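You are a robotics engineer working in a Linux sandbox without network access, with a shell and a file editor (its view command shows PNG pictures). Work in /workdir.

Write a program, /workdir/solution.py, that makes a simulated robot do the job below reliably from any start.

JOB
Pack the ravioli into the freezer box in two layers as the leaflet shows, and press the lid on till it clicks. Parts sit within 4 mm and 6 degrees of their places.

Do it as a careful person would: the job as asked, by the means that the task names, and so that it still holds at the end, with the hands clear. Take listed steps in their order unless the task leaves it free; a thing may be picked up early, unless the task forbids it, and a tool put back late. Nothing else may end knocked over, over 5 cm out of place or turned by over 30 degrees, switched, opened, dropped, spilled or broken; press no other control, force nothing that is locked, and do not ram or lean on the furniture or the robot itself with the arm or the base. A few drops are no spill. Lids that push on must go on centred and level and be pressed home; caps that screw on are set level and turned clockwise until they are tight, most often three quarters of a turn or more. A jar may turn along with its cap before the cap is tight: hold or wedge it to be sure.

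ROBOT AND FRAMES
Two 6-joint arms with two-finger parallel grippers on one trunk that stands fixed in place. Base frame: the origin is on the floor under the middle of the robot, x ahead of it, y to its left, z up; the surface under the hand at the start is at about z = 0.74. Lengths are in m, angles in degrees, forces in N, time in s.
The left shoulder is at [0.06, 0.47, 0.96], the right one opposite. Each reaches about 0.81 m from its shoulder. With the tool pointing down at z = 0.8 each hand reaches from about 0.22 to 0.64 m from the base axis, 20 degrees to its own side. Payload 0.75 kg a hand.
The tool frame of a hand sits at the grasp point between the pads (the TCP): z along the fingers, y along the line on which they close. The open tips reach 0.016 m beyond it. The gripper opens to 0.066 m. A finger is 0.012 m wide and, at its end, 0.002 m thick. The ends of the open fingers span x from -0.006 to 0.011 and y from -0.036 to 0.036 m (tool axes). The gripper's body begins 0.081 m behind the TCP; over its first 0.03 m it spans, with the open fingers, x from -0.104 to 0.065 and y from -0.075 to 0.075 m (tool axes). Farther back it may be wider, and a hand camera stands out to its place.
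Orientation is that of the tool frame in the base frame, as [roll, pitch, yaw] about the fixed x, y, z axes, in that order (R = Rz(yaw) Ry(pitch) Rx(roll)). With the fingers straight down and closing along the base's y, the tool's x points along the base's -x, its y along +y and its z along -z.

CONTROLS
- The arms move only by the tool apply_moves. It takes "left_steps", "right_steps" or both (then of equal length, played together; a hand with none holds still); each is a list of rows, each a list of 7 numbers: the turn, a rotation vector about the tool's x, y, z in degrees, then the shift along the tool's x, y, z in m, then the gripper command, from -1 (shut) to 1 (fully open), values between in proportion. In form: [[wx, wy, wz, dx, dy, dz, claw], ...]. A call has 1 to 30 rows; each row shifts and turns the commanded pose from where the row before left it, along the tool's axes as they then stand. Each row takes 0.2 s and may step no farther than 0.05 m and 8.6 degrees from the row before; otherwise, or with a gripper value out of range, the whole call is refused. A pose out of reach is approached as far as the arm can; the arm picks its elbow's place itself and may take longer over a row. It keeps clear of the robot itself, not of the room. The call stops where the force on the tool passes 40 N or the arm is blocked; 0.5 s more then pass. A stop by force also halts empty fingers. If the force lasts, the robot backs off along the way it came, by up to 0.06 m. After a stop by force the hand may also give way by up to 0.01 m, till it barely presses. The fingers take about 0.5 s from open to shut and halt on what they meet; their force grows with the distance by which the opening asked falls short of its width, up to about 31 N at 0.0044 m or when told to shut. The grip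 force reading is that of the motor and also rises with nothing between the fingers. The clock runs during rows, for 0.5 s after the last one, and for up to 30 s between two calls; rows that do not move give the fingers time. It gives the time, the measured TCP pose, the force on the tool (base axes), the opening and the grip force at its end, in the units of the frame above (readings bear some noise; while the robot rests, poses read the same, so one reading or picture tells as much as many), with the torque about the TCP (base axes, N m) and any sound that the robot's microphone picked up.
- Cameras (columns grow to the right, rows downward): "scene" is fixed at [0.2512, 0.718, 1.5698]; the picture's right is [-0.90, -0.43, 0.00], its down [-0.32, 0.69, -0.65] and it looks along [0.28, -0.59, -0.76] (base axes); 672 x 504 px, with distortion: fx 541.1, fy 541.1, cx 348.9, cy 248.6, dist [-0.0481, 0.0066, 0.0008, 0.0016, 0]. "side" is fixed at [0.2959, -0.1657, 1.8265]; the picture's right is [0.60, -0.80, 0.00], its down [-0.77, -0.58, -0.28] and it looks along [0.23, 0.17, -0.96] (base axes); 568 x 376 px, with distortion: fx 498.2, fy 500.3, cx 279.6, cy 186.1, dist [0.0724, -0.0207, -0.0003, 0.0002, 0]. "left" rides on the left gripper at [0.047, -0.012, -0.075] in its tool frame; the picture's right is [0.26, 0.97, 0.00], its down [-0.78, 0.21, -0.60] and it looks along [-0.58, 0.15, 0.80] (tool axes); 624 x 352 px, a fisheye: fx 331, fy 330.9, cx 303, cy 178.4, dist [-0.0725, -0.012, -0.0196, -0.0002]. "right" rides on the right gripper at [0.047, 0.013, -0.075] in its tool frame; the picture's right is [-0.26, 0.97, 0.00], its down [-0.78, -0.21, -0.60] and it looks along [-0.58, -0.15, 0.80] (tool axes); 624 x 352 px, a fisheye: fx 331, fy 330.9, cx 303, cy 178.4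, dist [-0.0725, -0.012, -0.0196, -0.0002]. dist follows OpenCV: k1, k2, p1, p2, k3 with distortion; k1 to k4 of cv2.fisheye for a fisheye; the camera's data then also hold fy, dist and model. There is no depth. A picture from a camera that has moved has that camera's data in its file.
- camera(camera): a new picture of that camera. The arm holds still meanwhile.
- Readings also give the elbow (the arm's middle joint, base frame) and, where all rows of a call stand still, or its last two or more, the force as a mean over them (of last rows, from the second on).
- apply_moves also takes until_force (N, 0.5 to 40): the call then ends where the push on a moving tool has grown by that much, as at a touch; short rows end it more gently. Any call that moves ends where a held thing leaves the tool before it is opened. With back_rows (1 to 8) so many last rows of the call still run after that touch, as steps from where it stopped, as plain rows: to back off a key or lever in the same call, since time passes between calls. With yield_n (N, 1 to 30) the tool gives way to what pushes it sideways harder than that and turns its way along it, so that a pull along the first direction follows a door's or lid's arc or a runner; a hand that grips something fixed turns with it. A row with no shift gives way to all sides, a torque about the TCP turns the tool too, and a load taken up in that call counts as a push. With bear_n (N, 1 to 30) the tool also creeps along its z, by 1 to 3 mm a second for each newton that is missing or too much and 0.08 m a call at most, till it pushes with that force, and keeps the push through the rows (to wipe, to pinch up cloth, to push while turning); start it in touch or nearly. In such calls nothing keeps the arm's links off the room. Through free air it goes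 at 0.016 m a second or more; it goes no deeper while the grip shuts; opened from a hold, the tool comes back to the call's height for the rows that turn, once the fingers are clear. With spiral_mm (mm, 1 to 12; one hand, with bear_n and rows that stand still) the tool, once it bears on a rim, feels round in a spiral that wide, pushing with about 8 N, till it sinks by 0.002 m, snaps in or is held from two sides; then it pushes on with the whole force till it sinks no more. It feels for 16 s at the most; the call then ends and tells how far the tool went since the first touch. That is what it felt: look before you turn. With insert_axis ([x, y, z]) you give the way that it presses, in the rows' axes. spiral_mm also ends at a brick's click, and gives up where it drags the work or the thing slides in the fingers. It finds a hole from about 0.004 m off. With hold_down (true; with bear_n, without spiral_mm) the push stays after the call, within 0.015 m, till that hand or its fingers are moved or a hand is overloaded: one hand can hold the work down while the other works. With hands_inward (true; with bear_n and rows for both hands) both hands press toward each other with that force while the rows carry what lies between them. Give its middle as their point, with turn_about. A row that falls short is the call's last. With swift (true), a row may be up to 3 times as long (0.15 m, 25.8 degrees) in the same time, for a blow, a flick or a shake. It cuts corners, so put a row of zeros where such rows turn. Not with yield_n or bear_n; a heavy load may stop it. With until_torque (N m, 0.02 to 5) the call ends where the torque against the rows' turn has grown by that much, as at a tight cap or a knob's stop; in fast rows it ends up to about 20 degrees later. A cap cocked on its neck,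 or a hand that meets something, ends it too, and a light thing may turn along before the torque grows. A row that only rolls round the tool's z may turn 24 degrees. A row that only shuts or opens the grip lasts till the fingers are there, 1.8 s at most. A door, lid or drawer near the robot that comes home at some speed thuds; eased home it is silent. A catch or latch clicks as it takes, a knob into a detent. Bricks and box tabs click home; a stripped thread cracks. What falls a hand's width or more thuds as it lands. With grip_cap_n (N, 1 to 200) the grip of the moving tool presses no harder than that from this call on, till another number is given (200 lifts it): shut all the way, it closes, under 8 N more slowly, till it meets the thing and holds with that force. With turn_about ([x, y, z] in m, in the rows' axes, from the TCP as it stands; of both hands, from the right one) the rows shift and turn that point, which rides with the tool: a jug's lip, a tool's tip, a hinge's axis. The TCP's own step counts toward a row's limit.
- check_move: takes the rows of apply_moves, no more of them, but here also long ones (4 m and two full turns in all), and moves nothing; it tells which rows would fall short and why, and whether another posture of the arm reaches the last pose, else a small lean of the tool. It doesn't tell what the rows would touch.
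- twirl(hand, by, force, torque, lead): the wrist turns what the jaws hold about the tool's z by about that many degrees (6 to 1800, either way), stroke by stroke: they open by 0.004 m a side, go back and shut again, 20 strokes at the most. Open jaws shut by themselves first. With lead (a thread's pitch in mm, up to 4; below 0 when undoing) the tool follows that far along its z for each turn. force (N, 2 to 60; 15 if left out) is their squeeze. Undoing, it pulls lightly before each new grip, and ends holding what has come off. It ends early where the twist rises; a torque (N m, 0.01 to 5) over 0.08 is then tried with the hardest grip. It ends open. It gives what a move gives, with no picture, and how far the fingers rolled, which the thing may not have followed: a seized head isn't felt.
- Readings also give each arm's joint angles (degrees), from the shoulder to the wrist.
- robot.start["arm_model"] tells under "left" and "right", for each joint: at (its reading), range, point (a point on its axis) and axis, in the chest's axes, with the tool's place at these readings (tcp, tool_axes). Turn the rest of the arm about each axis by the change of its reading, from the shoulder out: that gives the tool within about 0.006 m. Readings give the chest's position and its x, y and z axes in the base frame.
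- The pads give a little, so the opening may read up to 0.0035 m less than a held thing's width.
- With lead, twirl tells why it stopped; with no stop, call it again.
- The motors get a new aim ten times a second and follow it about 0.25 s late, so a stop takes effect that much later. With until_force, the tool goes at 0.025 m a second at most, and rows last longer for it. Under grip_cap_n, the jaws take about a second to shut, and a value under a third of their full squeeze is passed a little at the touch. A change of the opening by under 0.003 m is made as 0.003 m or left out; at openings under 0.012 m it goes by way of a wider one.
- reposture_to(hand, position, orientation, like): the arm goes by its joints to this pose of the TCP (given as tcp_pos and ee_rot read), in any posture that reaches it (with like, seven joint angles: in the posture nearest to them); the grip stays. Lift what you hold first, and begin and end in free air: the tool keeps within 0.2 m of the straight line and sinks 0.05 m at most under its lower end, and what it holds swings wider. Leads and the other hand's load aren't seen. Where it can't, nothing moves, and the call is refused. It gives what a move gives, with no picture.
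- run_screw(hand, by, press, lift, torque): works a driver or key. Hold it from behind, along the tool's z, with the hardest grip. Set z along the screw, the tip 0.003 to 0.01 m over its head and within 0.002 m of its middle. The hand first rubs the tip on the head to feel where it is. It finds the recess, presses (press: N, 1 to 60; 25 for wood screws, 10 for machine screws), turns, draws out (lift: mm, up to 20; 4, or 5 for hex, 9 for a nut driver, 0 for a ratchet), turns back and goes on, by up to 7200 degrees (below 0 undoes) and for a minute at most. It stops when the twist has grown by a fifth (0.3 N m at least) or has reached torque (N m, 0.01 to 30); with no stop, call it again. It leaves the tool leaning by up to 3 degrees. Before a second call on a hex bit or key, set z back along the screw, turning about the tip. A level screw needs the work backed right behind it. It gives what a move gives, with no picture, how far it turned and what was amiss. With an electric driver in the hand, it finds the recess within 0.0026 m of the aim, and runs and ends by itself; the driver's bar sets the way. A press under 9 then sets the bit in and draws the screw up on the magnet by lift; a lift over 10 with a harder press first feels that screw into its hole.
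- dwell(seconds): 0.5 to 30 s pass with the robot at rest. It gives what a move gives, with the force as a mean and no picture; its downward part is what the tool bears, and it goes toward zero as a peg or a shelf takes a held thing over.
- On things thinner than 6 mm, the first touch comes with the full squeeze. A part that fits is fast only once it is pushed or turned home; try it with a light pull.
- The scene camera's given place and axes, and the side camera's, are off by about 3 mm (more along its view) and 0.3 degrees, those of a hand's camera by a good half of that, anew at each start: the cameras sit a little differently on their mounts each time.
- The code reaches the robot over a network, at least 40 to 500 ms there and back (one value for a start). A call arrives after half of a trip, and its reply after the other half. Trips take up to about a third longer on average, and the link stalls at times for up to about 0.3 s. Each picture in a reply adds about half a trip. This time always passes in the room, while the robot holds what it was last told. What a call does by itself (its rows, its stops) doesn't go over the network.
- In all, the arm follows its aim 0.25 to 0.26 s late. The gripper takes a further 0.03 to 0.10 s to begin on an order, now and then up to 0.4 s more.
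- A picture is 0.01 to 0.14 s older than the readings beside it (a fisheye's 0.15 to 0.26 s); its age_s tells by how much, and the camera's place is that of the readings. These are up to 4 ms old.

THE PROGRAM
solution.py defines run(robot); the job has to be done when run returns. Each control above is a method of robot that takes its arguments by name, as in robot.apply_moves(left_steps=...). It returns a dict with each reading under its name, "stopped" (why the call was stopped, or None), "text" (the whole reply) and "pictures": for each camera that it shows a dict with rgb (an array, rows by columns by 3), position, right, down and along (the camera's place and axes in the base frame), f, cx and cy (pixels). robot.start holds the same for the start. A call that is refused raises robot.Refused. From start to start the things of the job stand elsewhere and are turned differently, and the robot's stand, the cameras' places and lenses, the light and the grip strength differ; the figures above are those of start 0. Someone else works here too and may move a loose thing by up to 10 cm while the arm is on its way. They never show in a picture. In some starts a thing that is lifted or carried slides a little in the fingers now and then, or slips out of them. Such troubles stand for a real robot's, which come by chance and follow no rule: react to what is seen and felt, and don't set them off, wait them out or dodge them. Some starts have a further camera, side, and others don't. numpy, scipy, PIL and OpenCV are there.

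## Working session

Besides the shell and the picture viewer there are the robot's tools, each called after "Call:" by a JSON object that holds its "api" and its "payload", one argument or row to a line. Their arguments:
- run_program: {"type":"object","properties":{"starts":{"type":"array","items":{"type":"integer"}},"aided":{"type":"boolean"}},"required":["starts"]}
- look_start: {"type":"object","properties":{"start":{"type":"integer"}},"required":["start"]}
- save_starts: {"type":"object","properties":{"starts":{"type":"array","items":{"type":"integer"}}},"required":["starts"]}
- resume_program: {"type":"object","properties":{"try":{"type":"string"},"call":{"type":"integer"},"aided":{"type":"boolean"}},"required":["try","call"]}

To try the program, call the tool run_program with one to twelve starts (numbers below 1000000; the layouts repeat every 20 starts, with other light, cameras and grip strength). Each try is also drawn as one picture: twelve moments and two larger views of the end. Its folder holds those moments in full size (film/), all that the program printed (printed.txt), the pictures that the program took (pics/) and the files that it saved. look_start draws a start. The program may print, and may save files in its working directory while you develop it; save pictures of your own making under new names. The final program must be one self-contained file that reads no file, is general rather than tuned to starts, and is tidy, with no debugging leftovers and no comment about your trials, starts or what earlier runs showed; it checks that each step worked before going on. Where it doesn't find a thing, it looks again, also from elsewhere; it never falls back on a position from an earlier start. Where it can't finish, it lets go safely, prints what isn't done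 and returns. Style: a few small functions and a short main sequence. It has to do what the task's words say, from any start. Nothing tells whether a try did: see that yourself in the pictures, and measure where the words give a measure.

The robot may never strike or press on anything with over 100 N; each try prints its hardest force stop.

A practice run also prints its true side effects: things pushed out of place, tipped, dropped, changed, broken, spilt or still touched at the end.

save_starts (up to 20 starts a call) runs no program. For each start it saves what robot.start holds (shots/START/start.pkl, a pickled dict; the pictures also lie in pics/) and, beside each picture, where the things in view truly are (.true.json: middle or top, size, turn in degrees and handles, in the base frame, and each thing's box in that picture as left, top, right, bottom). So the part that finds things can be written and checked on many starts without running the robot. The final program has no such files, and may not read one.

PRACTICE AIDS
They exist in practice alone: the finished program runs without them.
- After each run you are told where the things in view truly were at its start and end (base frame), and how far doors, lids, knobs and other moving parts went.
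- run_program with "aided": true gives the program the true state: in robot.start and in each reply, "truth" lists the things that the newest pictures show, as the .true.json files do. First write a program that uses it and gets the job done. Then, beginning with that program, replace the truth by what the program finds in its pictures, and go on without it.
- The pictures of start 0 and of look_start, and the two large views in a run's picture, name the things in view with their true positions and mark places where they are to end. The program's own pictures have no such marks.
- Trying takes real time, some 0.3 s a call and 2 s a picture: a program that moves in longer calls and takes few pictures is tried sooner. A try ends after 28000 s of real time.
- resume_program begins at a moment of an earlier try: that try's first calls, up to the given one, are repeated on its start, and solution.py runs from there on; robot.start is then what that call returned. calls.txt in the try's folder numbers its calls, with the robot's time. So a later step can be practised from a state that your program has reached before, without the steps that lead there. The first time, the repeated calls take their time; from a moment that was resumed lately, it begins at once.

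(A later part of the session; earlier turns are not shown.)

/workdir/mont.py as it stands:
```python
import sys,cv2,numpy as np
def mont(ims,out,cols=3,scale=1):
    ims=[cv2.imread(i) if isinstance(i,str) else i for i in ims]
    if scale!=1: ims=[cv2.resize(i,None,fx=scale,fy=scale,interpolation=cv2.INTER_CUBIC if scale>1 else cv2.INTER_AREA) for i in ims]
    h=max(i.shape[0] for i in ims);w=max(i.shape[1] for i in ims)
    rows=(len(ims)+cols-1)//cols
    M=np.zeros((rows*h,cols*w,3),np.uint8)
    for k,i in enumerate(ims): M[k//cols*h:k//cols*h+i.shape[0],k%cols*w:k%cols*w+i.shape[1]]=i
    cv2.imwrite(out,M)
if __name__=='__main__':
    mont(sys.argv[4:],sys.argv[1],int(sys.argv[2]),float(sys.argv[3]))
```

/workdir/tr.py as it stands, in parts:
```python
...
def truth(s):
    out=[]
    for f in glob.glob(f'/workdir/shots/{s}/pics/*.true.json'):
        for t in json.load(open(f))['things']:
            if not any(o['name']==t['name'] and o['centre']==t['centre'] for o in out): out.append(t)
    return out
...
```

View /workdir/v/a.png

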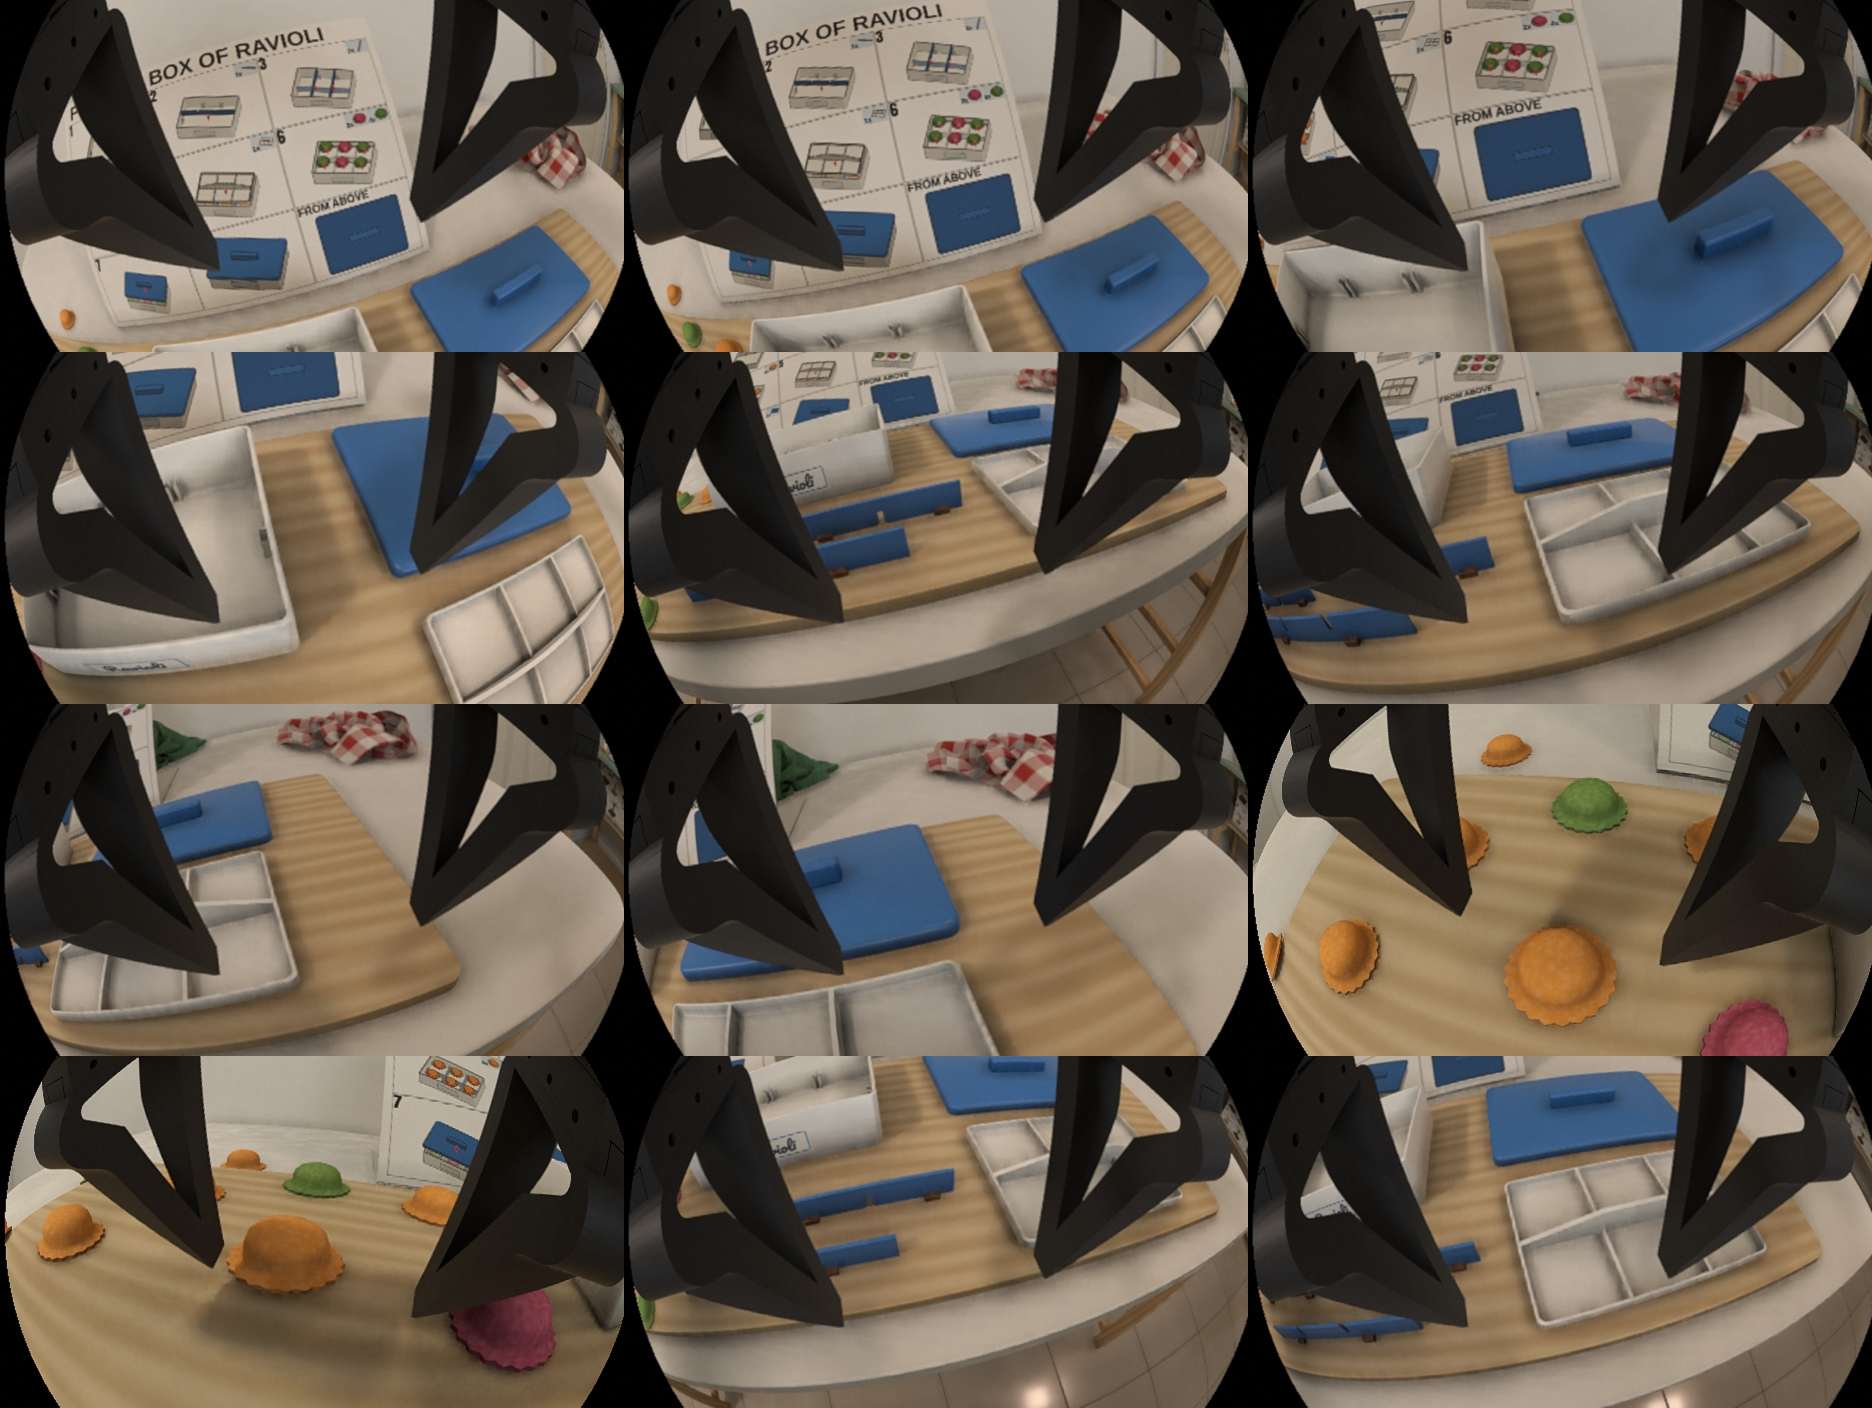

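```bash
cd /workdir; cat > xlib.py <<'E'
import numpy as np, pickle, time
from scipy.spatial.transform import Rotation as Rot
LOG=[]
SH={'left':np.array([0.06,0.47,0.96]),'right':np.array([0.06,-0.47,0.96])}
def pose(r,h):
    return np.array(r[h+'_tcp_pos']), Rot.from_euler('xyz',r[h+'_ee_rot'],degrees=True).as_matrix()
def down(yaw=0,pitch=0,roll=0):
    return Rot.from_euler('z',yaw,degrees=True).as_matrix()@Rot.from_euler('y',-pitch,degrees=True).as_matrix()@Rot.from_euler('x',roll,degrees=True).as_matrix()@np.diag([-1.,1,-1])
def reach(h,p,R): return np.linalg.norm(np.array(p)-0.2*R[:,2]-SH[h])
def rows(p0,R0,p1,R1,g,step=0.03,ang=7):
    rv=Rot.from_matrix(R0.T@R1).as_rotvec(degrees=True)
    n=max(1,int(np.ceil(max(np.linalg.norm(p1-p0)/step,np.linalg.norm(rv)/ang))))
    out=[];R=R0
    for i in range(n):
        out.append([*(rv/n),*(R.T@(p1-p0)/n),g]); R=R@Rot.from_rotvec(rv/n,degrees=True).as_matrix()
    return [[float(x) for x in r] for r in out]
class X:
    def __init__(s,robot):
        s.r=robot; s.st={h:pose(robot.start,h) for h in('left','right')}; s.last=robot.start; s.g={'left':1,'right':1}
    def go(s,h,p,R,g=None,pic=None,step=0.03,quiet=False,**kw):
        p=np.array(p,float)
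        if g is None: g=s.g[h]
        s.g[h]=g
        if reach(h,p,R)>0.6: print('OUT OF REACH',h,p,reach(h,p,R)); return
        rr=rows(*s.st[h],p,R,g,step)
        for k in range(0,len(rr),30):
            r=s.r.apply_moves(**{h+'_steps':rr[k:k+30]},**kw)
            if r['stopped']: break
        s.st[h]=(p,R); s.last=r
        q,Q=pose(r,h)
        if not quiet: print(h[0],p.round(4),'err',((q-p)*1000).round(1),'rot',Rot.from_matrix(Q@R.T).as_rotvec(degrees=True).round(1),r['stopped'] or '','F',r[h+'_force'],'w',r[h+'_width'],r[h+'_gripper_force'])
        if r['stopped']: s.st[h]=(q,Q)
        if pic: s.pic(h if pic is True else pic)
        return r
    def pic(s,c):
        r=s.r.camera(camera=c); LOG.append((c,s.last,r)); return r
    def save(s): pickle.dump(LOG,open('log.pkl','wb'))
E
cat > e.py <<'E'
def run(robot):
    x=X(robot); go=x.go
    # gripper photos
    go('right',[0.33,-0.06,0.95],down())
    go('left',[0.33,0.10,0.97],down(-90,50),pic=True)
    go('right',[0.33,-0.06,0.95],down(90),pic='left')
    go('right',[0.33,-0.06,0.95],down(90),g=-1); robot.dwell(seconds=1); x.pic('left'); x.pic('right')
    go('left',[0.33,0.20,1.03],down(-90,50),pic=True)
    go('right',[0.33,-0.06,0.95],down(0),g=1,pic='left')
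    go('right',[0.33,-0.25,0.95],down(0))
    # box
    go('left',[0.50,0.03,0.88],down(-45,18),pic=True)
    go('left',[0.53,0.03,0.85],down(-20,20,-12),pic=True)
    go('left',[0.55,0.05,0.85],down(-90,20,25),pic=True)
    go('left',[0.41,0.0,0.82],down(0,0),pic=True)
    go('left',[0.385,0.04,0.79],down(0,20),pic=True)
    go('left',[0.43,0.078,0.80],down(0,20),pic=True)
    go('left',[0.42,0.10,0.80],down(-90,0),pic=True)
    go('left',[0.42,0.25,0.90],down(0,0))
    go('right',[0.44,-0.26,0.85],down(0),pic=True)
    go('right',[0.40,-0.26,0.80],down(0,25),pic=True)
    go('right',[0.44,-0.33,0.82],down(90,15),pic=True)
    go('right',[0.56,-0.25,0.85],down(0),pic=True)
    go('right',[0.55,-0.25,0.80],down(0,25),pic=True)
    go('right',[0.58,-0.31,0.81],down(90,20),pic=True)
    # step response
    p=np.array([0.45,0.2,0.85]); go('left',p,down())
    for ax in range(3):
        for d in [1]*6+[-1]*8:
            p[ax]+=d*0.001; go('left',p,down())
    robot.dwell(seconds=3); go('left',p,down())
    x.save()
E
cat xlib.py e.py > solution.py
```

```text
(no output)
```

Call:
{"api": "run_program", "payload": {
  "starts": [0],
  "aided": true
}}

```text
start 0: the program ran to its end; ended at 93 s after 86 calls; force stops 0; side effects: none; picture: runs/003_start0/film.png
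truly, at the start (base frame, m): freezer box middle [0.575, 0.0, 0.779], turned -90.0 degrees; long divider middle [0.4, 0.0, 0.763], turned -90.0 degrees; short divider middle [0.445, 0.078, 0.763], turned -90.0 degrees; short divider middle [0.445, -0.078, 0.763], turned -90.0 degrees; box shelf middle [0.447, -0.26, 0.765], turned -88.0 degrees; orange raviolo middle [0.489, 0.452, 0.757], turned -160.0 degrees; orange raviolo middle [0.544, 0.244, 0.761], turned 120.0 degrees; orange raviolo middle [0.735, 0.334, 0.749], turned -34.0 degrees; orange raviolo middle [0.629, 0.168, 0.761], turned -177.0 degrees; orange raviolo middle [0.524, 0.355, 0.761], turned -66.0 degrees; orange raviolo middle [0.605, 0.321, 0.761], turned 90.0 degrees; green raviolo middle [0.382, 0.254, 0.761], turned 86.0 degrees; pink raviolo middle [0.516, 0.16, 0.761], turned -31.0 degrees; green raviolo middle [0.65, 0.248, 0.761], turned -51.0 degrees; green raviolo middle [0.388, 0.178, 0.761], turned -20.0 degrees; pink raviolo middle [0.378, 0.366, 0.761], turned 53.0 degrees
truly, at the end (base frame, m): freezer box middle [0.563, -0.002, 0.779], turned -86.0 degrees; long divider middle [0.4, 0.002, 0.763], turned -90.0 degrees; short divider middle [0.445, 0.078, 0.763], turned -90.0 degrees; short divider middle [0.445, -0.078, 0.763], turned -90.0 degrees; box shelf middle [0.447, -0.26, 0.765], turned -88.0 degrees; orange raviolo middle [0.489, 0.452, 0.757], turned -160.0 degrees; orange raviolo middle [0.544, 0.244, 0.761], turned 120.0 degrees; orange raviolo middle [0.735, 0.334, 0.749], turned -34.0 degrees; orange raviolo middle [0.629, 0.168, 0.761], turned -177.0 degrees; orange raviolo middle [0.524, 0.355, 0.761], turned -66.0 degrees; orange raviolo middle [0.605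, 0.321, 0.761], turned 90.0 degrees; green raviolo middle [0.382, 0.254, 0.761], turned 86.0 degrees; pink raviolo middle [0.516, 0.16, 0.761], turned -31.0 degrees; green raviolo middle [0.65, 0.248, 0.761], turned -51.0 degrees; green raviolo middle [0.388, 0.178, 0.761], turned -20.0 degrees; pink raviolo middle [0.378, 0.366, 0.761], turned 53.0 degrees
2.1 -5.9] rot [ 0.4  0.9 -0.1]  F [4.1, -3.1, -1.2] w 0.0661 0.1
l [0.448 0.205 0.85 ] err [-1.9 -1.3 -7.1] rot [ 0.5  1.  -0.1]  F [3.6, -3.2, -1.2] w 0.0661 0.0
l [0.448 0.206 0.85 ] err [-2.2 -1.3 -7.7] rot [ 0.5  1.  -0.1]  F [5.1, -3.0, -1.5] w 0.0661 0.0
l [0.448 0.205 0.85 ] err [-2.2 -0.1 -7.6] rot [ 0.5  1.  -0.1]  F [3.2, -1.5, -0.5] w 0.0661 0.1
l [0.448 0.204 0.85 ] err [-2.1  0.9 -7.5] rot [ 0.5  1.  -0.1]  F [1.5, -1.3, 0.0] w 0.0661 0.0
l [0.448 0.203 0.85 ] err [-2.3  1.5 -7.3] rot [ 0.5  1.  -0. ]  F [0.4, -0.4, -1.7] w 0.0661 0.0
l [0.448 0.202 0.85 ] err [-2.1  0.8 -6.7] rot [ 0.4  0.9 -0. ]  F [-1.1, 0.3, -1.6] w 0.0661 0.1
l [0.448 0.201 0.85 ] err [-2.   1.6 -6.5] rot [ 0.4  0.8 -0. ]  F [-0.5, 0.7, -1.2] w 0.0661 0.0
l [0.448 0.2   0.85 ] err [-1.5  1.  -4.9] rot [ 0.2  0.7 -0. ]  F [-1.4, 0.7, -0.4] w 0.0661 0.1
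l [0.448 0.199 0.85 ] err [-1.2  1.3 -4.7] rot [ 0.2  0.6 -0. ]  F [-2.5, 1.1, -1.8] w 0.0661 0.0
l [0.448 0.198 0.85 ] err [-1.2  2.1 -4.5] rot [ 0.2  0.6 -0. ]  F [-1.6, 2.0, -1.1] w 0.0661 0.0
l [0.448 0.198 0.851] err [-1.6  1.3 -5.2] rot [ 0.2  0.6 -0. ]  F [-0.8, 1.7, -1.5] w 0.0661 0.1
l [0.448 0.198 0.852] err [-2.1  1.6 -5.8] rot [ 0.3  0.7 -0. ]  F [-0.9, 1.8, -1.9] w 0.0661 0.1
l [0.448 0.198 0.853] err [-2.7  2.  -6.8] rot [ 0.3  0.8 -0. ]  F [-1.0, 0.9, -1.5] w 0.0661 0.1
l [0.448 0.198 0.854] err [-2.3  1.4 -6.9] rot [ 0.3  0.8 -0. ]  F [-0.9, 0.2, -2.1] w 0.0661 0.1
l [0.448 0.198 0.855] err [-2.7  1.6 -7.7] rot [ 0.4  0.9 -0. ]  F [0.2, -0.9, -1.7] w 0.0661 0.1
l [0.448 0.198 0.856] err [-2.4  1.3 -7.3] rot [ 0.4  0.9 -0. ]  F [-0.7, 0.3, -1.7] w 0.0661 0.1
l [0.448 0.198 0.855] err [-2.3  1.2 -6.1] rot [ 0.4  0.9 -0. ]  F [0.6, -0.7, -0.5] w 0.0661 0.0
l [0.448 0.198 0.854] err [-2.2  1.1 -4.9] rot [ 0.4  0.9 -0. ]  F [-0.3, 0.1, -0.8] w 0.0661 0.1
l [0.448 0.198 0.853] err [-2.   0.9 -3.8] rot [ 0.3  0.8 -0. ]  F [0.0, 0.4, -0.7] w 0.0661 0.0
l [0.448 0.198 0.852] err [-1.6  0.6 -2.7] rot [ 0.3  0.7 -0. ]  F [0.2, -0.2, -0.4] w 0.0661 0.0
l [0.448 0.198 0.851] err [-0.5 -0.2 -1.9] rot [0.  0.4 0. ]  F [1.3, -1.2, 0.6] w 0.0661 0.0
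l [0.448 0.198 0.85 ] err [-0.3 -0.4 -0.9] rot [0.  0.4 0. ]  F [0.6, 0.4, 0.9] w 0.0661 0.0
l [0.448 0.198 0.849] err [ 0.4 -0.7  0.2] rot [-0.1  0.2  0. ]  F [1.2, -1.6, 0.4] w 0.0661 0.0
l [0.448 0.198 0.848] err [ 0.7 -0.9  1.1] rot [-0.2  0.1  0. ]  F [1.1, -1.1, 1.0] w 0.0661 0.0
l [0.448 0.198 0.848] err [ 0.  -0.6  0.5] rot [-0.1  0.2  0. ]  F [1.2, 0.3, 0.3] w 0.0661 0.0
```

```bash
cd /workdir; R=$(ls -d runs/* | tail -1); echo $R; head -32 $R/printed.txt; python3 - <<E
import pickle,cv2
from mont import mont
L=pickle.load(open('$R/log.pkl','rb'))
P=[r['pictures'][c]['rgb'][::-1,::-1,::-1].copy() for c,_,r in L]
print(len(P))
import numpy as np
g=lambda i:(255*(i/255.)**0.55).astype(np.uint8)
mont([g(i) for i in P[:6]],'v/a.png',2,1.5)
mont(P[6:18],'v/b.png',3)
E
```

```text
runs/003_start0
r [ 0.33 -0.06  0.95] err [-1.8 -0.5  7.6] rot [ 0.4 -0.3  0.2]  F [0.0, 0.8, 1.7] w 0.0661 0.0
l [0.33 0.1  0.97] err [-0.6 -0.4  4. ] rot [-0.3 -0.6 -0.1]  F [0.5, 0.2, 1.5] w 0.0661 0.0
r [ 0.33 -0.06  0.95] err [-1.1  0.2  2.6] rot [ 0.3 -0.1 -0. ]  F [-1.0, -1.8, -0.6] w 0.0661 0.0
r [ 0.33 -0.06  0.95] err [-1.   0.3  2.6] rot [ 0.3 -0.1 -0. ]  F [-1.8, -2.1, 0.2] w 0.0 21.7
l [0.33 0.2  1.03] err [ 2.3 -1.8 -1.2] rot [-0.3  0.2 -0. ]  F [4.0, -1.0, 0.0] w 0.0661 0.1
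r [ 0.33 -0.06  0.95] err [-0.3  0.8  2.2] rot [ 0.3 -0.2  0.5]  F [0.8, 0.8, 0.5] w 0.0654 0.0
r [ 0.33 -0.25  0.95] err [ 1.1  1.6 -3.6] rot [ 0.   0.2 -0.2]  F [2.6, 1.5, -0.3] w 0.0654 0.0
l [0.5  0.03 0.88] err [-1.1  1.   0.3] rot [-0.2  0.2  0. ]  F [-4.4, 4.2, 0.5] w 0.0661 0.1
l [0.53 0.03 0.85] err [-0.6 -0.7  2.8] rot [ 0.  -0.2 -0.3]  F [-1.9, 1.6, 0.7] w 0.0661 0.0
l [0.55 0.05 0.85] err [ -2.9   0.9 -17.6] rot [0.9 1.6 0.1]  F [6.3, -5.8, -2.0] w 0.0661 0.1
l [0.41 0.   0.82] err [ 2.1 -0.1  1.8] rot [ 0.2 -0.4 -0.2]  F [-4.4, 7.0, 0.3] w 0.0661 0.1
l [0.385 0.04  0.79 ] err [ -1.2  -0.4 -11.1] rot [0.8 1.  0.2]  F [3.1, -5.1, -1.9] w 0.0661 0.1
l [0.43  0.078 0.8  ] err [-2.9 -2.1 -8.6] rot [0.6 0.7 0.1]  F [2.8, -3.6, -2.2] w 0.0661 0.0
l [0.42 0.1  0.8 ] err [-1.4 -0.8  1.8] rot [ 0.2 -0.3 -0. ]  F [-3.0, 3.9, 0.6] w 0.0661 0.0
l [0.42 0.25 0.9 ] err [-0.1 -2.7 -6. ] rot [ 0.1  0.6 -0.1]  F [4.0, -2.4, -1.2] w 0.0661 0.0
r [ 0.44 -0.26  0.85] err [-2.7  1.3  1.4] rot [ 0.3  0.2 -0.2]  F [-3.2, -0.1, 0.2] w 0.0654 0.0
r [ 0.4  -0.26  0.8 ] err [ 1.1  2.4 -2.4] rot [ 0.5  0.6 -0.8]  F [2.3, 1.2, -1.5] w 0.0654 0.1
r [ 0.44 -0.33  0.82] err [-2.1  4.2  1.2] rot [ 0.8 -0.  -0.3]  F [-3.0, -0.2, 0.4] w 0.0654 0.1
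r [ 0.56 -0.25  0.85] err [-0.4  0.5  1.2] rot [ 0.8  0.3 -0.1]  F [-4.1, -1.8, 0.4] w 0.0654 0.1
r [ 0.55 -0.25  0.8 ] err [ -2.8   1.2 -10.3] rot [ 0.1  1.5 -0.3]  F [4.3, 2.2, -3.1] w 0.0654 0.1
r [ 0.58 -0.31  0.81] err [-2.8  4.1  0.3] rot [ 0.9  0.3 -0.2]  F [-5.1, -1.0, 0.7] w 0.0654 0.2
l [0.45 0.2  0.85] err [-1.6  1.5  0.5] rot [ 0.1  0.4 -0. ]  F [-3.0, 3.3, 0.6] w 0.0661 0.1
l [0.451 0.2   0.85 ] err [-1.8  0.7  0.1] rot [-0.   0.3 -0. ]  F [-2.6, 2.0, 0.5] w 0.0661 0.1
l [0.452 0.2   0.85 ] err [-1.9  0.2  0.9] rot [-0.1  0.2  0. ]  F [-3.5, 1.7, 1.0] w 0.0661 0.0
l [0.453 0.2   0.85 ] err [-1.5 -0.7  1.8] rot [-0.2  0.  -0.1]  F [-3.4, 1.8, 1.1] w 0.0661 0.1
l [0.454 0.2   0.85 ] err [-1.5 -1.   1.6] rot [-0.2  0.  -0.1]  F [-3.6, 3.2, 0.1] w 0.0661 0.1
l [0.455 0.2   0.85 ] err [-1.9 -1.3  1.2] rot [-0.2  0.  -0.1]  F [-4.5, 1.4, 0.3] w 0.0661 0.1
l [0.456 0.2   0.85 ] err [-2.1 -1.1  1.8] rot [-0.2  0.  -0.1]  F [-3.7, 3.3, 0.3] w 0.0661 0.0
l [0.455 0.2   0.85 ] err [-1.1 -1.2  1.8] rot [-0.2  0.  -0.1]  F [-2.2, 2.4, 0.2] w 0.0661 0.1
l [0.454 0.2   0.85 ] err [-0.1 -1.1  1.8] rot [-0.2  0.  -0.1]  F [0.9, 0.1, 0.9] w 0.0661 0.1
l [0.453 0.2   0.85 ] err [ 0.8 -1.   1.5] rot [-0.2  0.  -0.1]  F [1.6, -0.8, 0.7] w 0.0661 0.1
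l [0.452 0.2   0.85 ] err [ 1.  -0.3  0.2] rot [-0.1  0.1  0. ]  F [1.7, -1.0, 0.4] w 0.0661 0.1
19
```

View /workdir/v/a.png

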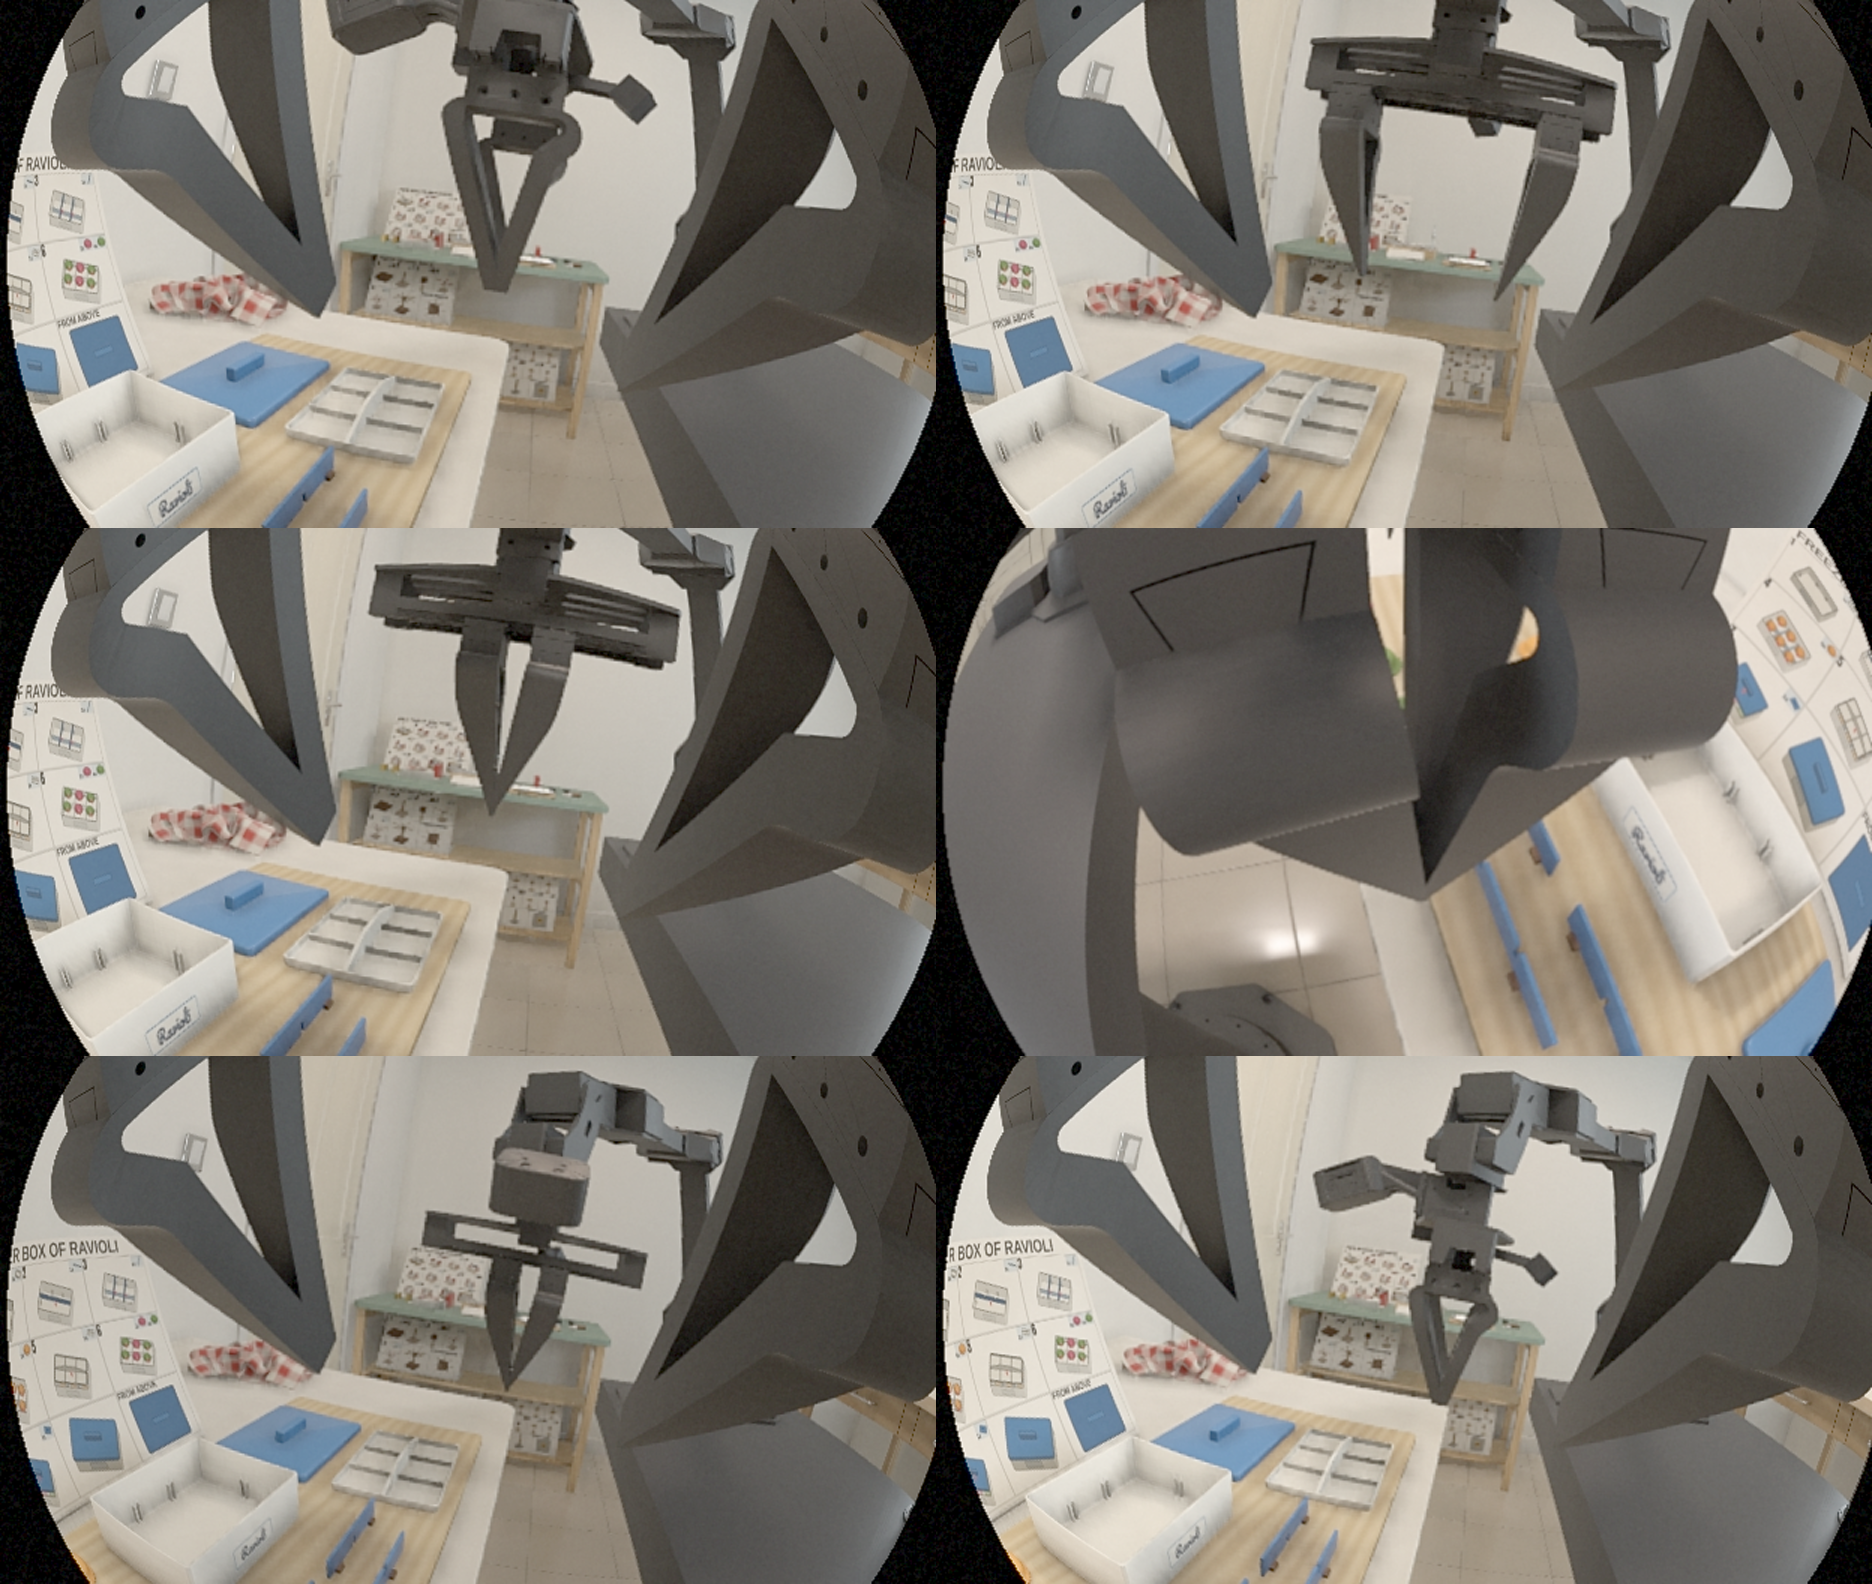

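View /workdir/v/b.png

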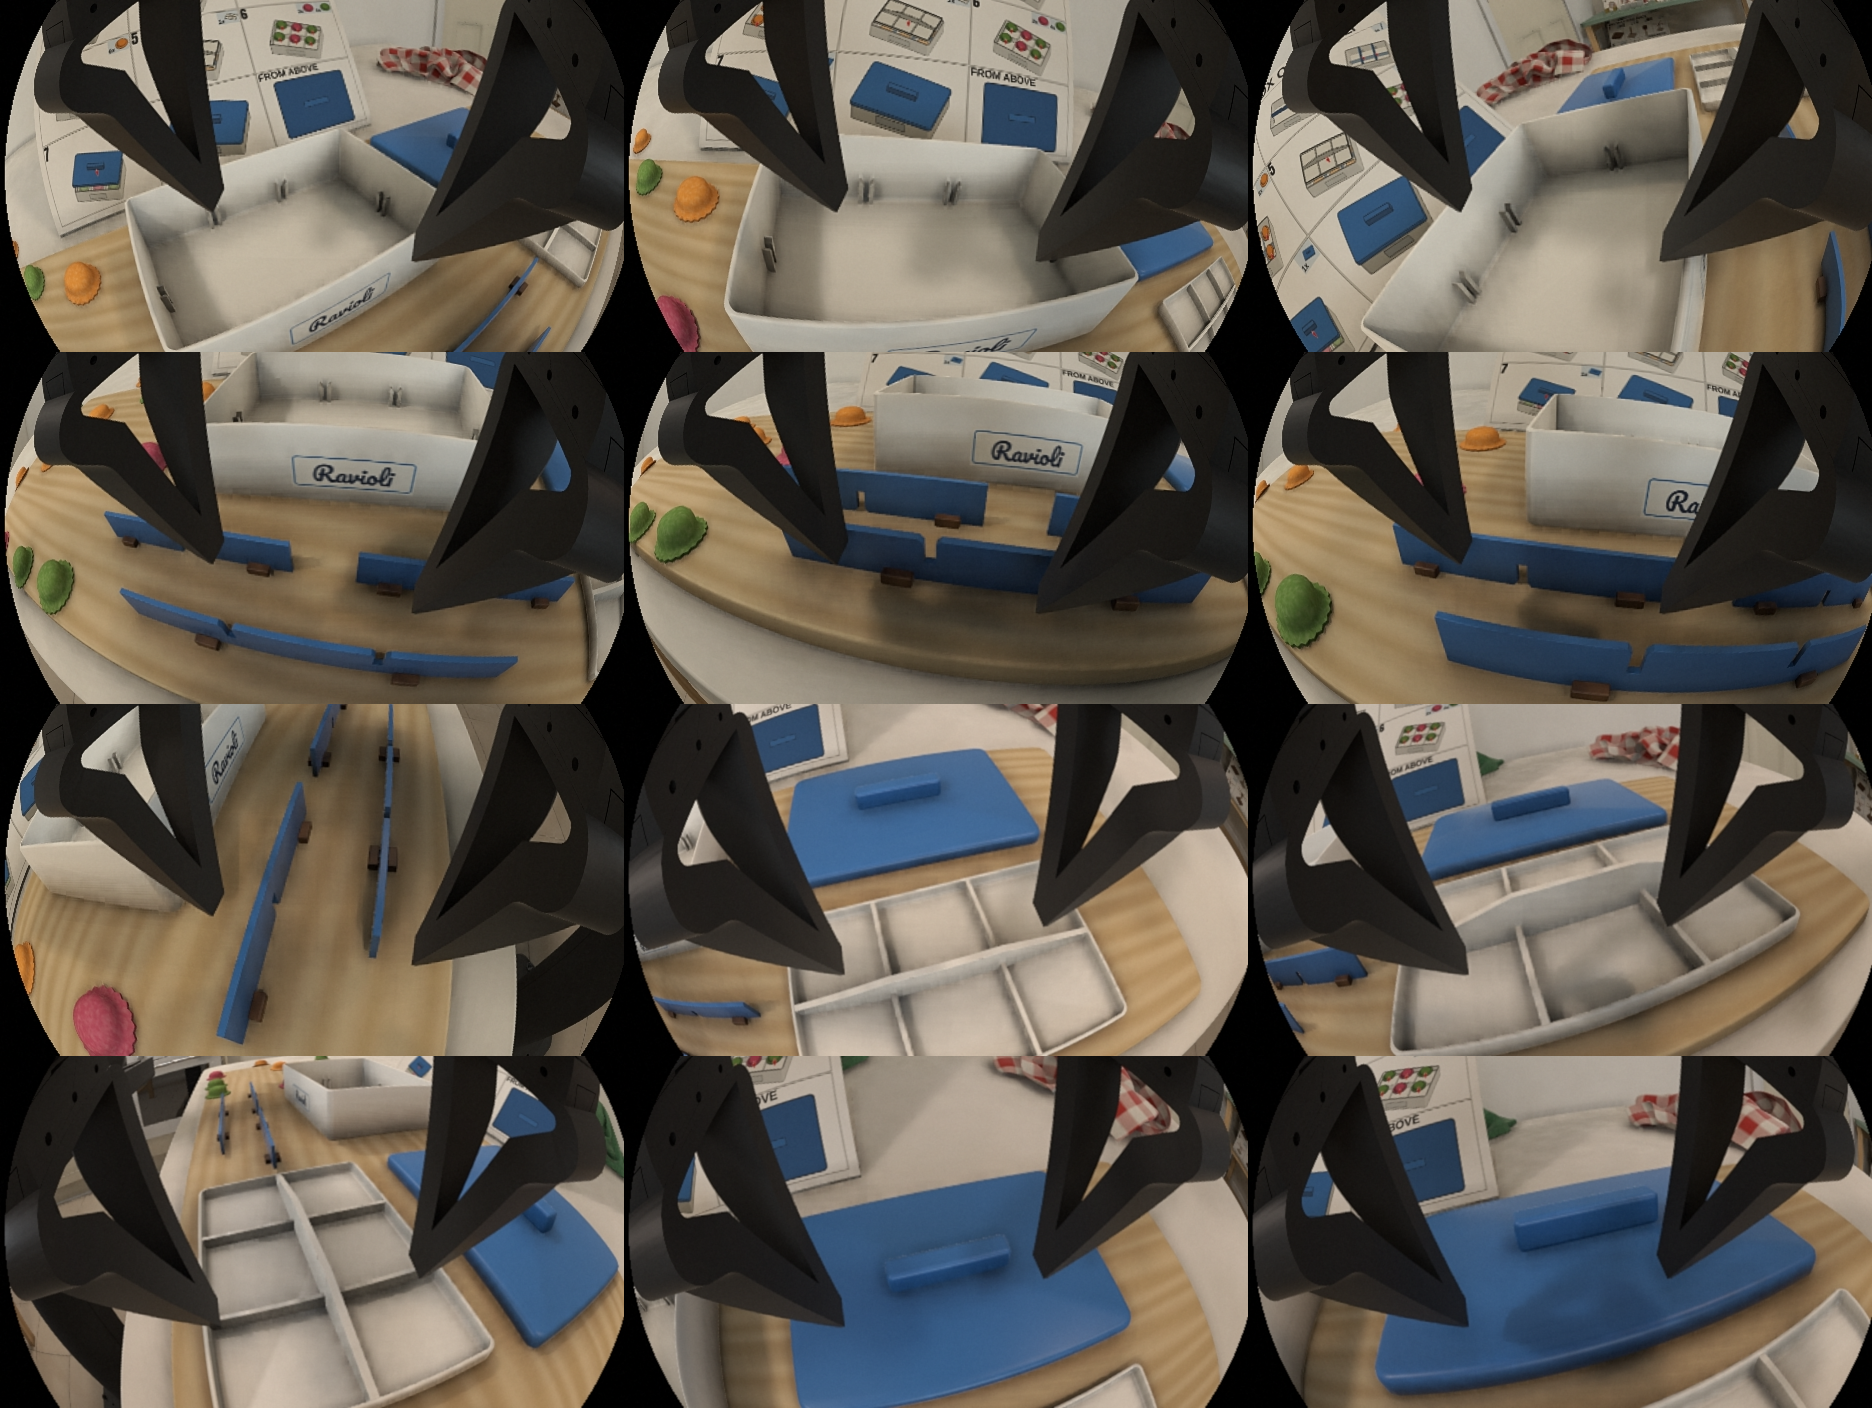

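```bash
cd /workdir; cat > cam.py <<'E'
import numpy as np, cv2
def camR(p): 
    R=np.array([p['right'],p['down'],p['along']],float); U,_,V=np.linalg.svd(R); return U@V
def proj_c(p,X):
    X=np.asarray(X,float); d=p['dist']
    if p['model']=='fisheye':
        r=np.hypot(X[...,0],X[...,1])+1e-12; t=np.arctan2(r,X[...,2]); t2=t*t
        s=t*(1+t2*(d[0]+t2*(d[1]+t2*(d[2]+t2*d[3]))))/r
        u,v=X[...,0]*s,X[...,1]*s
    else:
        x,y=X[...,0]/X[...,2],X[...,1]/X[...,2]; r2=x*x+y*y; k=1+r2*(d[0]+r2*(d[1]+r2*d[4]))
        u=x*k+2*d[2]*x*y+d[3]*(r2+2*x*x); v=y*k+d[2]*(r2+2*y*y)+2*d[3]*x*y
    return np.stack([u*p['f']+p['cx'],v*p['fy']+p['cy']],-1)
def proj(p,X): return proj_c(p,(np.asarray(X)-p['position'])@camR(p).T)
def top(p,z,x0,x1,y0,y1,res):
    xs=np.arange(x1,x0,-res); ys=np.arange(y1,y0,-res)
    G=np.stack([*np.meshgrid(xs,ys,indexing='ij'),np.full((len(xs),len(ys)),z)],-1)
    uv=proj(p,G).astype(np.float32)
    return cv2.remap(p['rgb'],uv[...,0],uv[...,1],cv2.INTER_LINEAR)
E
python3 - <<'E'
import pickle,cv2,numpy as np
from cam import *; from mont import mont; from tr import truth
ims=[]
for s,c in ((2,'scene'),(4,'scene'),(9,'scene'),(10,'side'),(3,'side'),(18,'side')):
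    p=pickle.load(open(f'shots/{s}/start.pkl','rb'))['pictures'][c]
    D=[t for t in truth(s) if t['name']=='long divider'][0]['centre']
    res=0.0016
    im=top(p,0.748,D[0]-0.15,D[0]+0.55,D[1]-0.8,D[1]+0.8,res)[:,:,::-1].copy()
    px=lambda x,y:(int((D[1]+0.8-y)/res),int((D[0]+0.55-x)/res))
    for k in np.arange(-0.8,0.81,0.1):
        for j in np.arange(-0.1,0.51,0.1): cv2.drawMarker(im,px(D[0]+j,D[1]+k),(0,255,255) if abs(k)>1e-6 and abs(j)>1e-6 else (255,0,255),cv2.MARKER_CROSS,5)
    for sy in(0.47,-0.47):
        cv2.circle(im,px(0.06,sy),int(0.59/res),(0,0,255),1)
    cv2.putText(im,str(s),(10,30),0,1,(255,255,255),2)
    ims.append(im)
mont(ims,'v/a.png',2)
E
```

```text
(no output)
```

View /workdir/v/a.png

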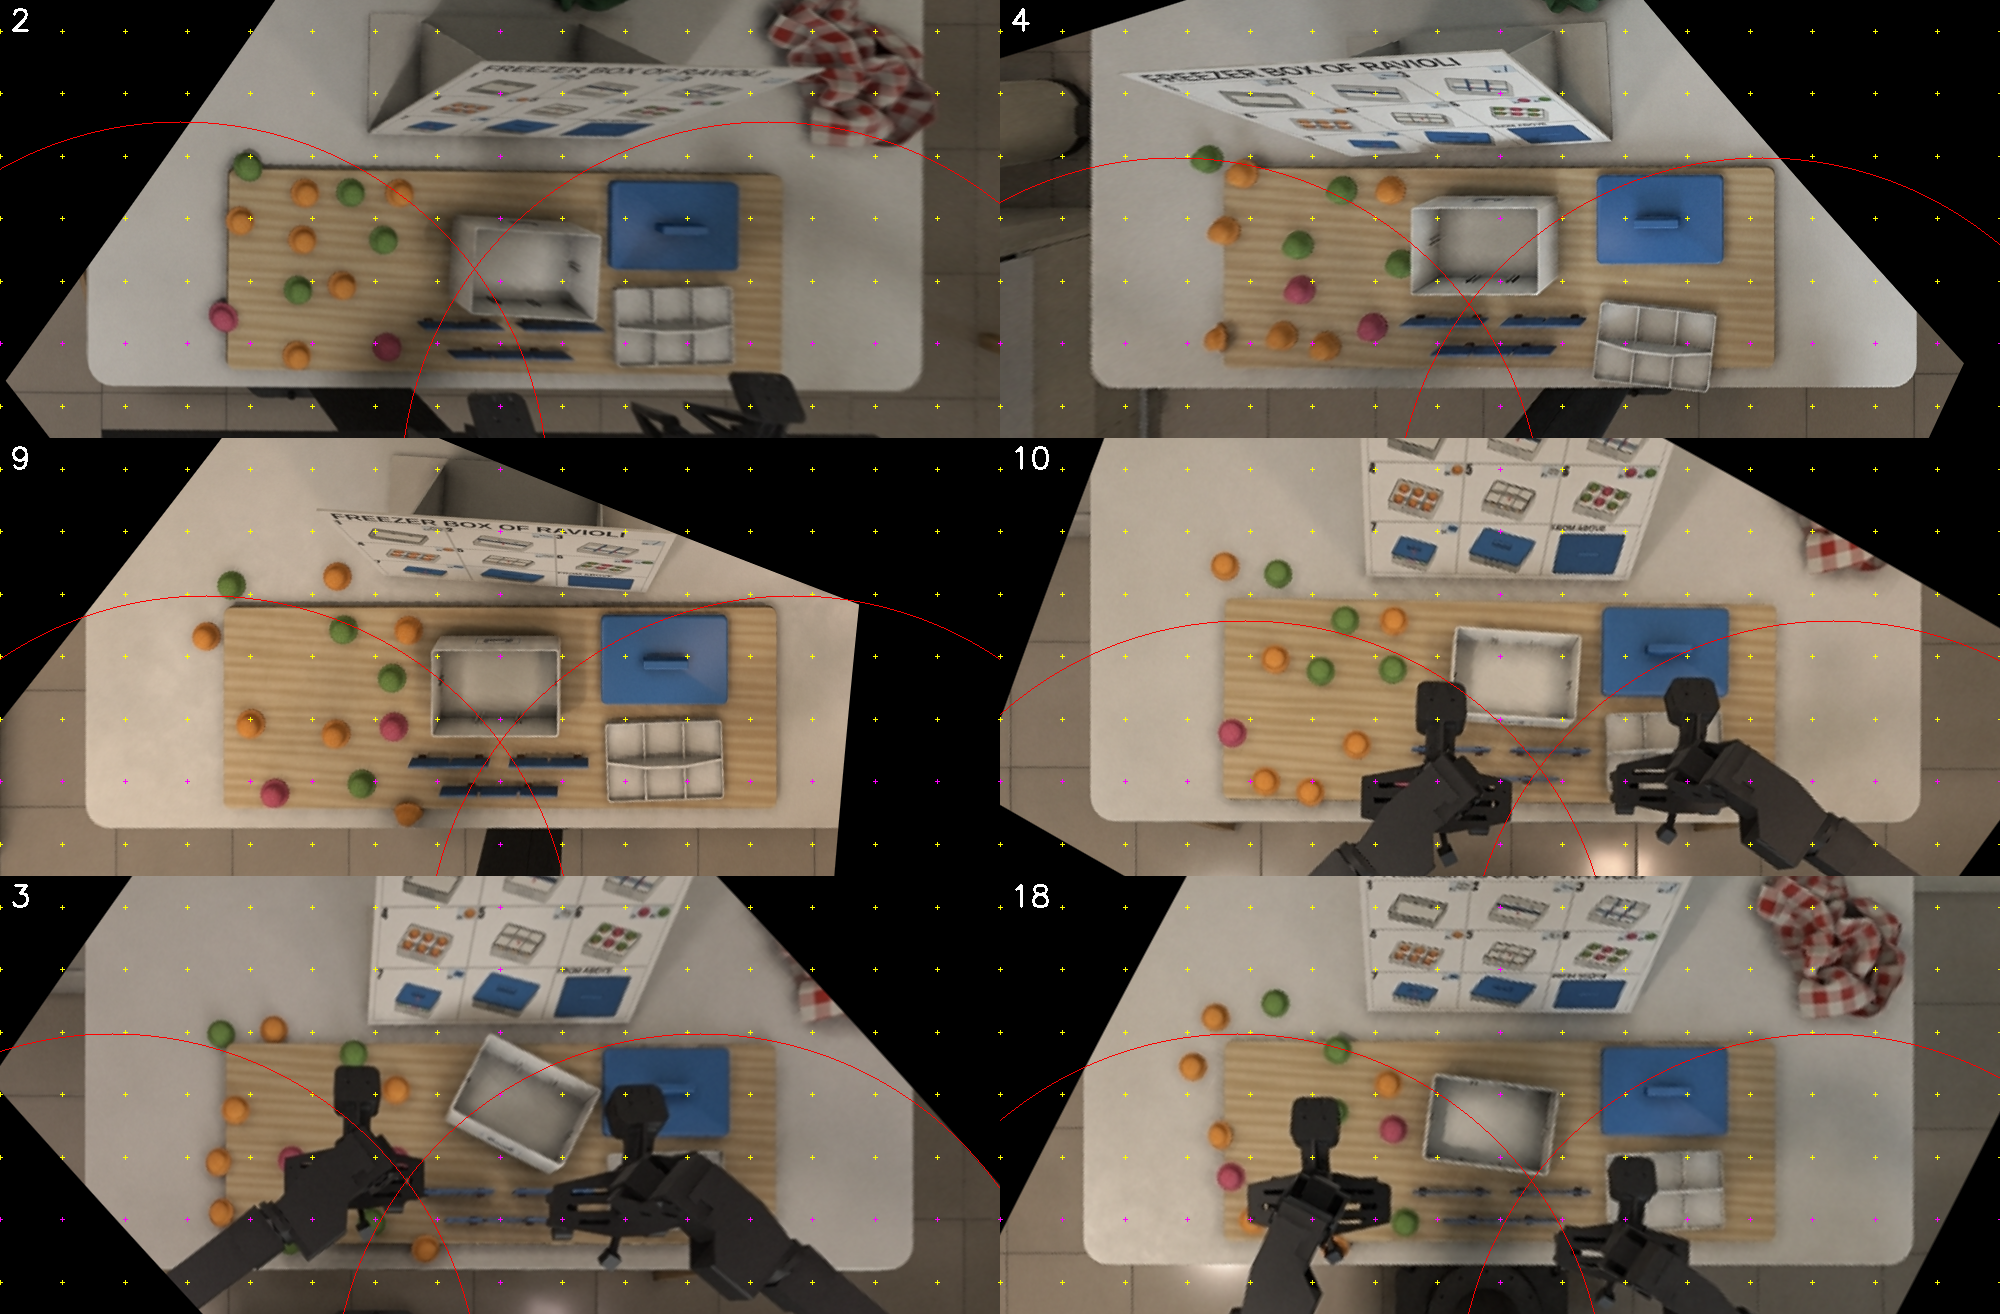

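```bash
cd /workdir; python3 - <<E
import pickle,cv2
from mont import mont
import numpy as np
L=pickle.load(open('runs/003_start0/log.pkl','rb'))
P=[r['pictures'][c]['rgb'][::-1,::-1,::-1].copy() for c,_,r in L]
def z(i,x,y,w=110,h=80,s=6): return cv2.resize((255*(P[i][y:y+h,x:x+w]/255.)**0.8).astype(np.uint8),None,fx=s,fy=s,interpolation=cv2.INTER_CUBIC)
mont([z(7,225,140),z(7,90,220),z(8,190,220),z(10,245,160),z(11,230,185),z(12,340,20),z(12,340,120),z(14,130,250),z(17,110,270)],'v/a.png',3)
E
```

```text
(no output)
```

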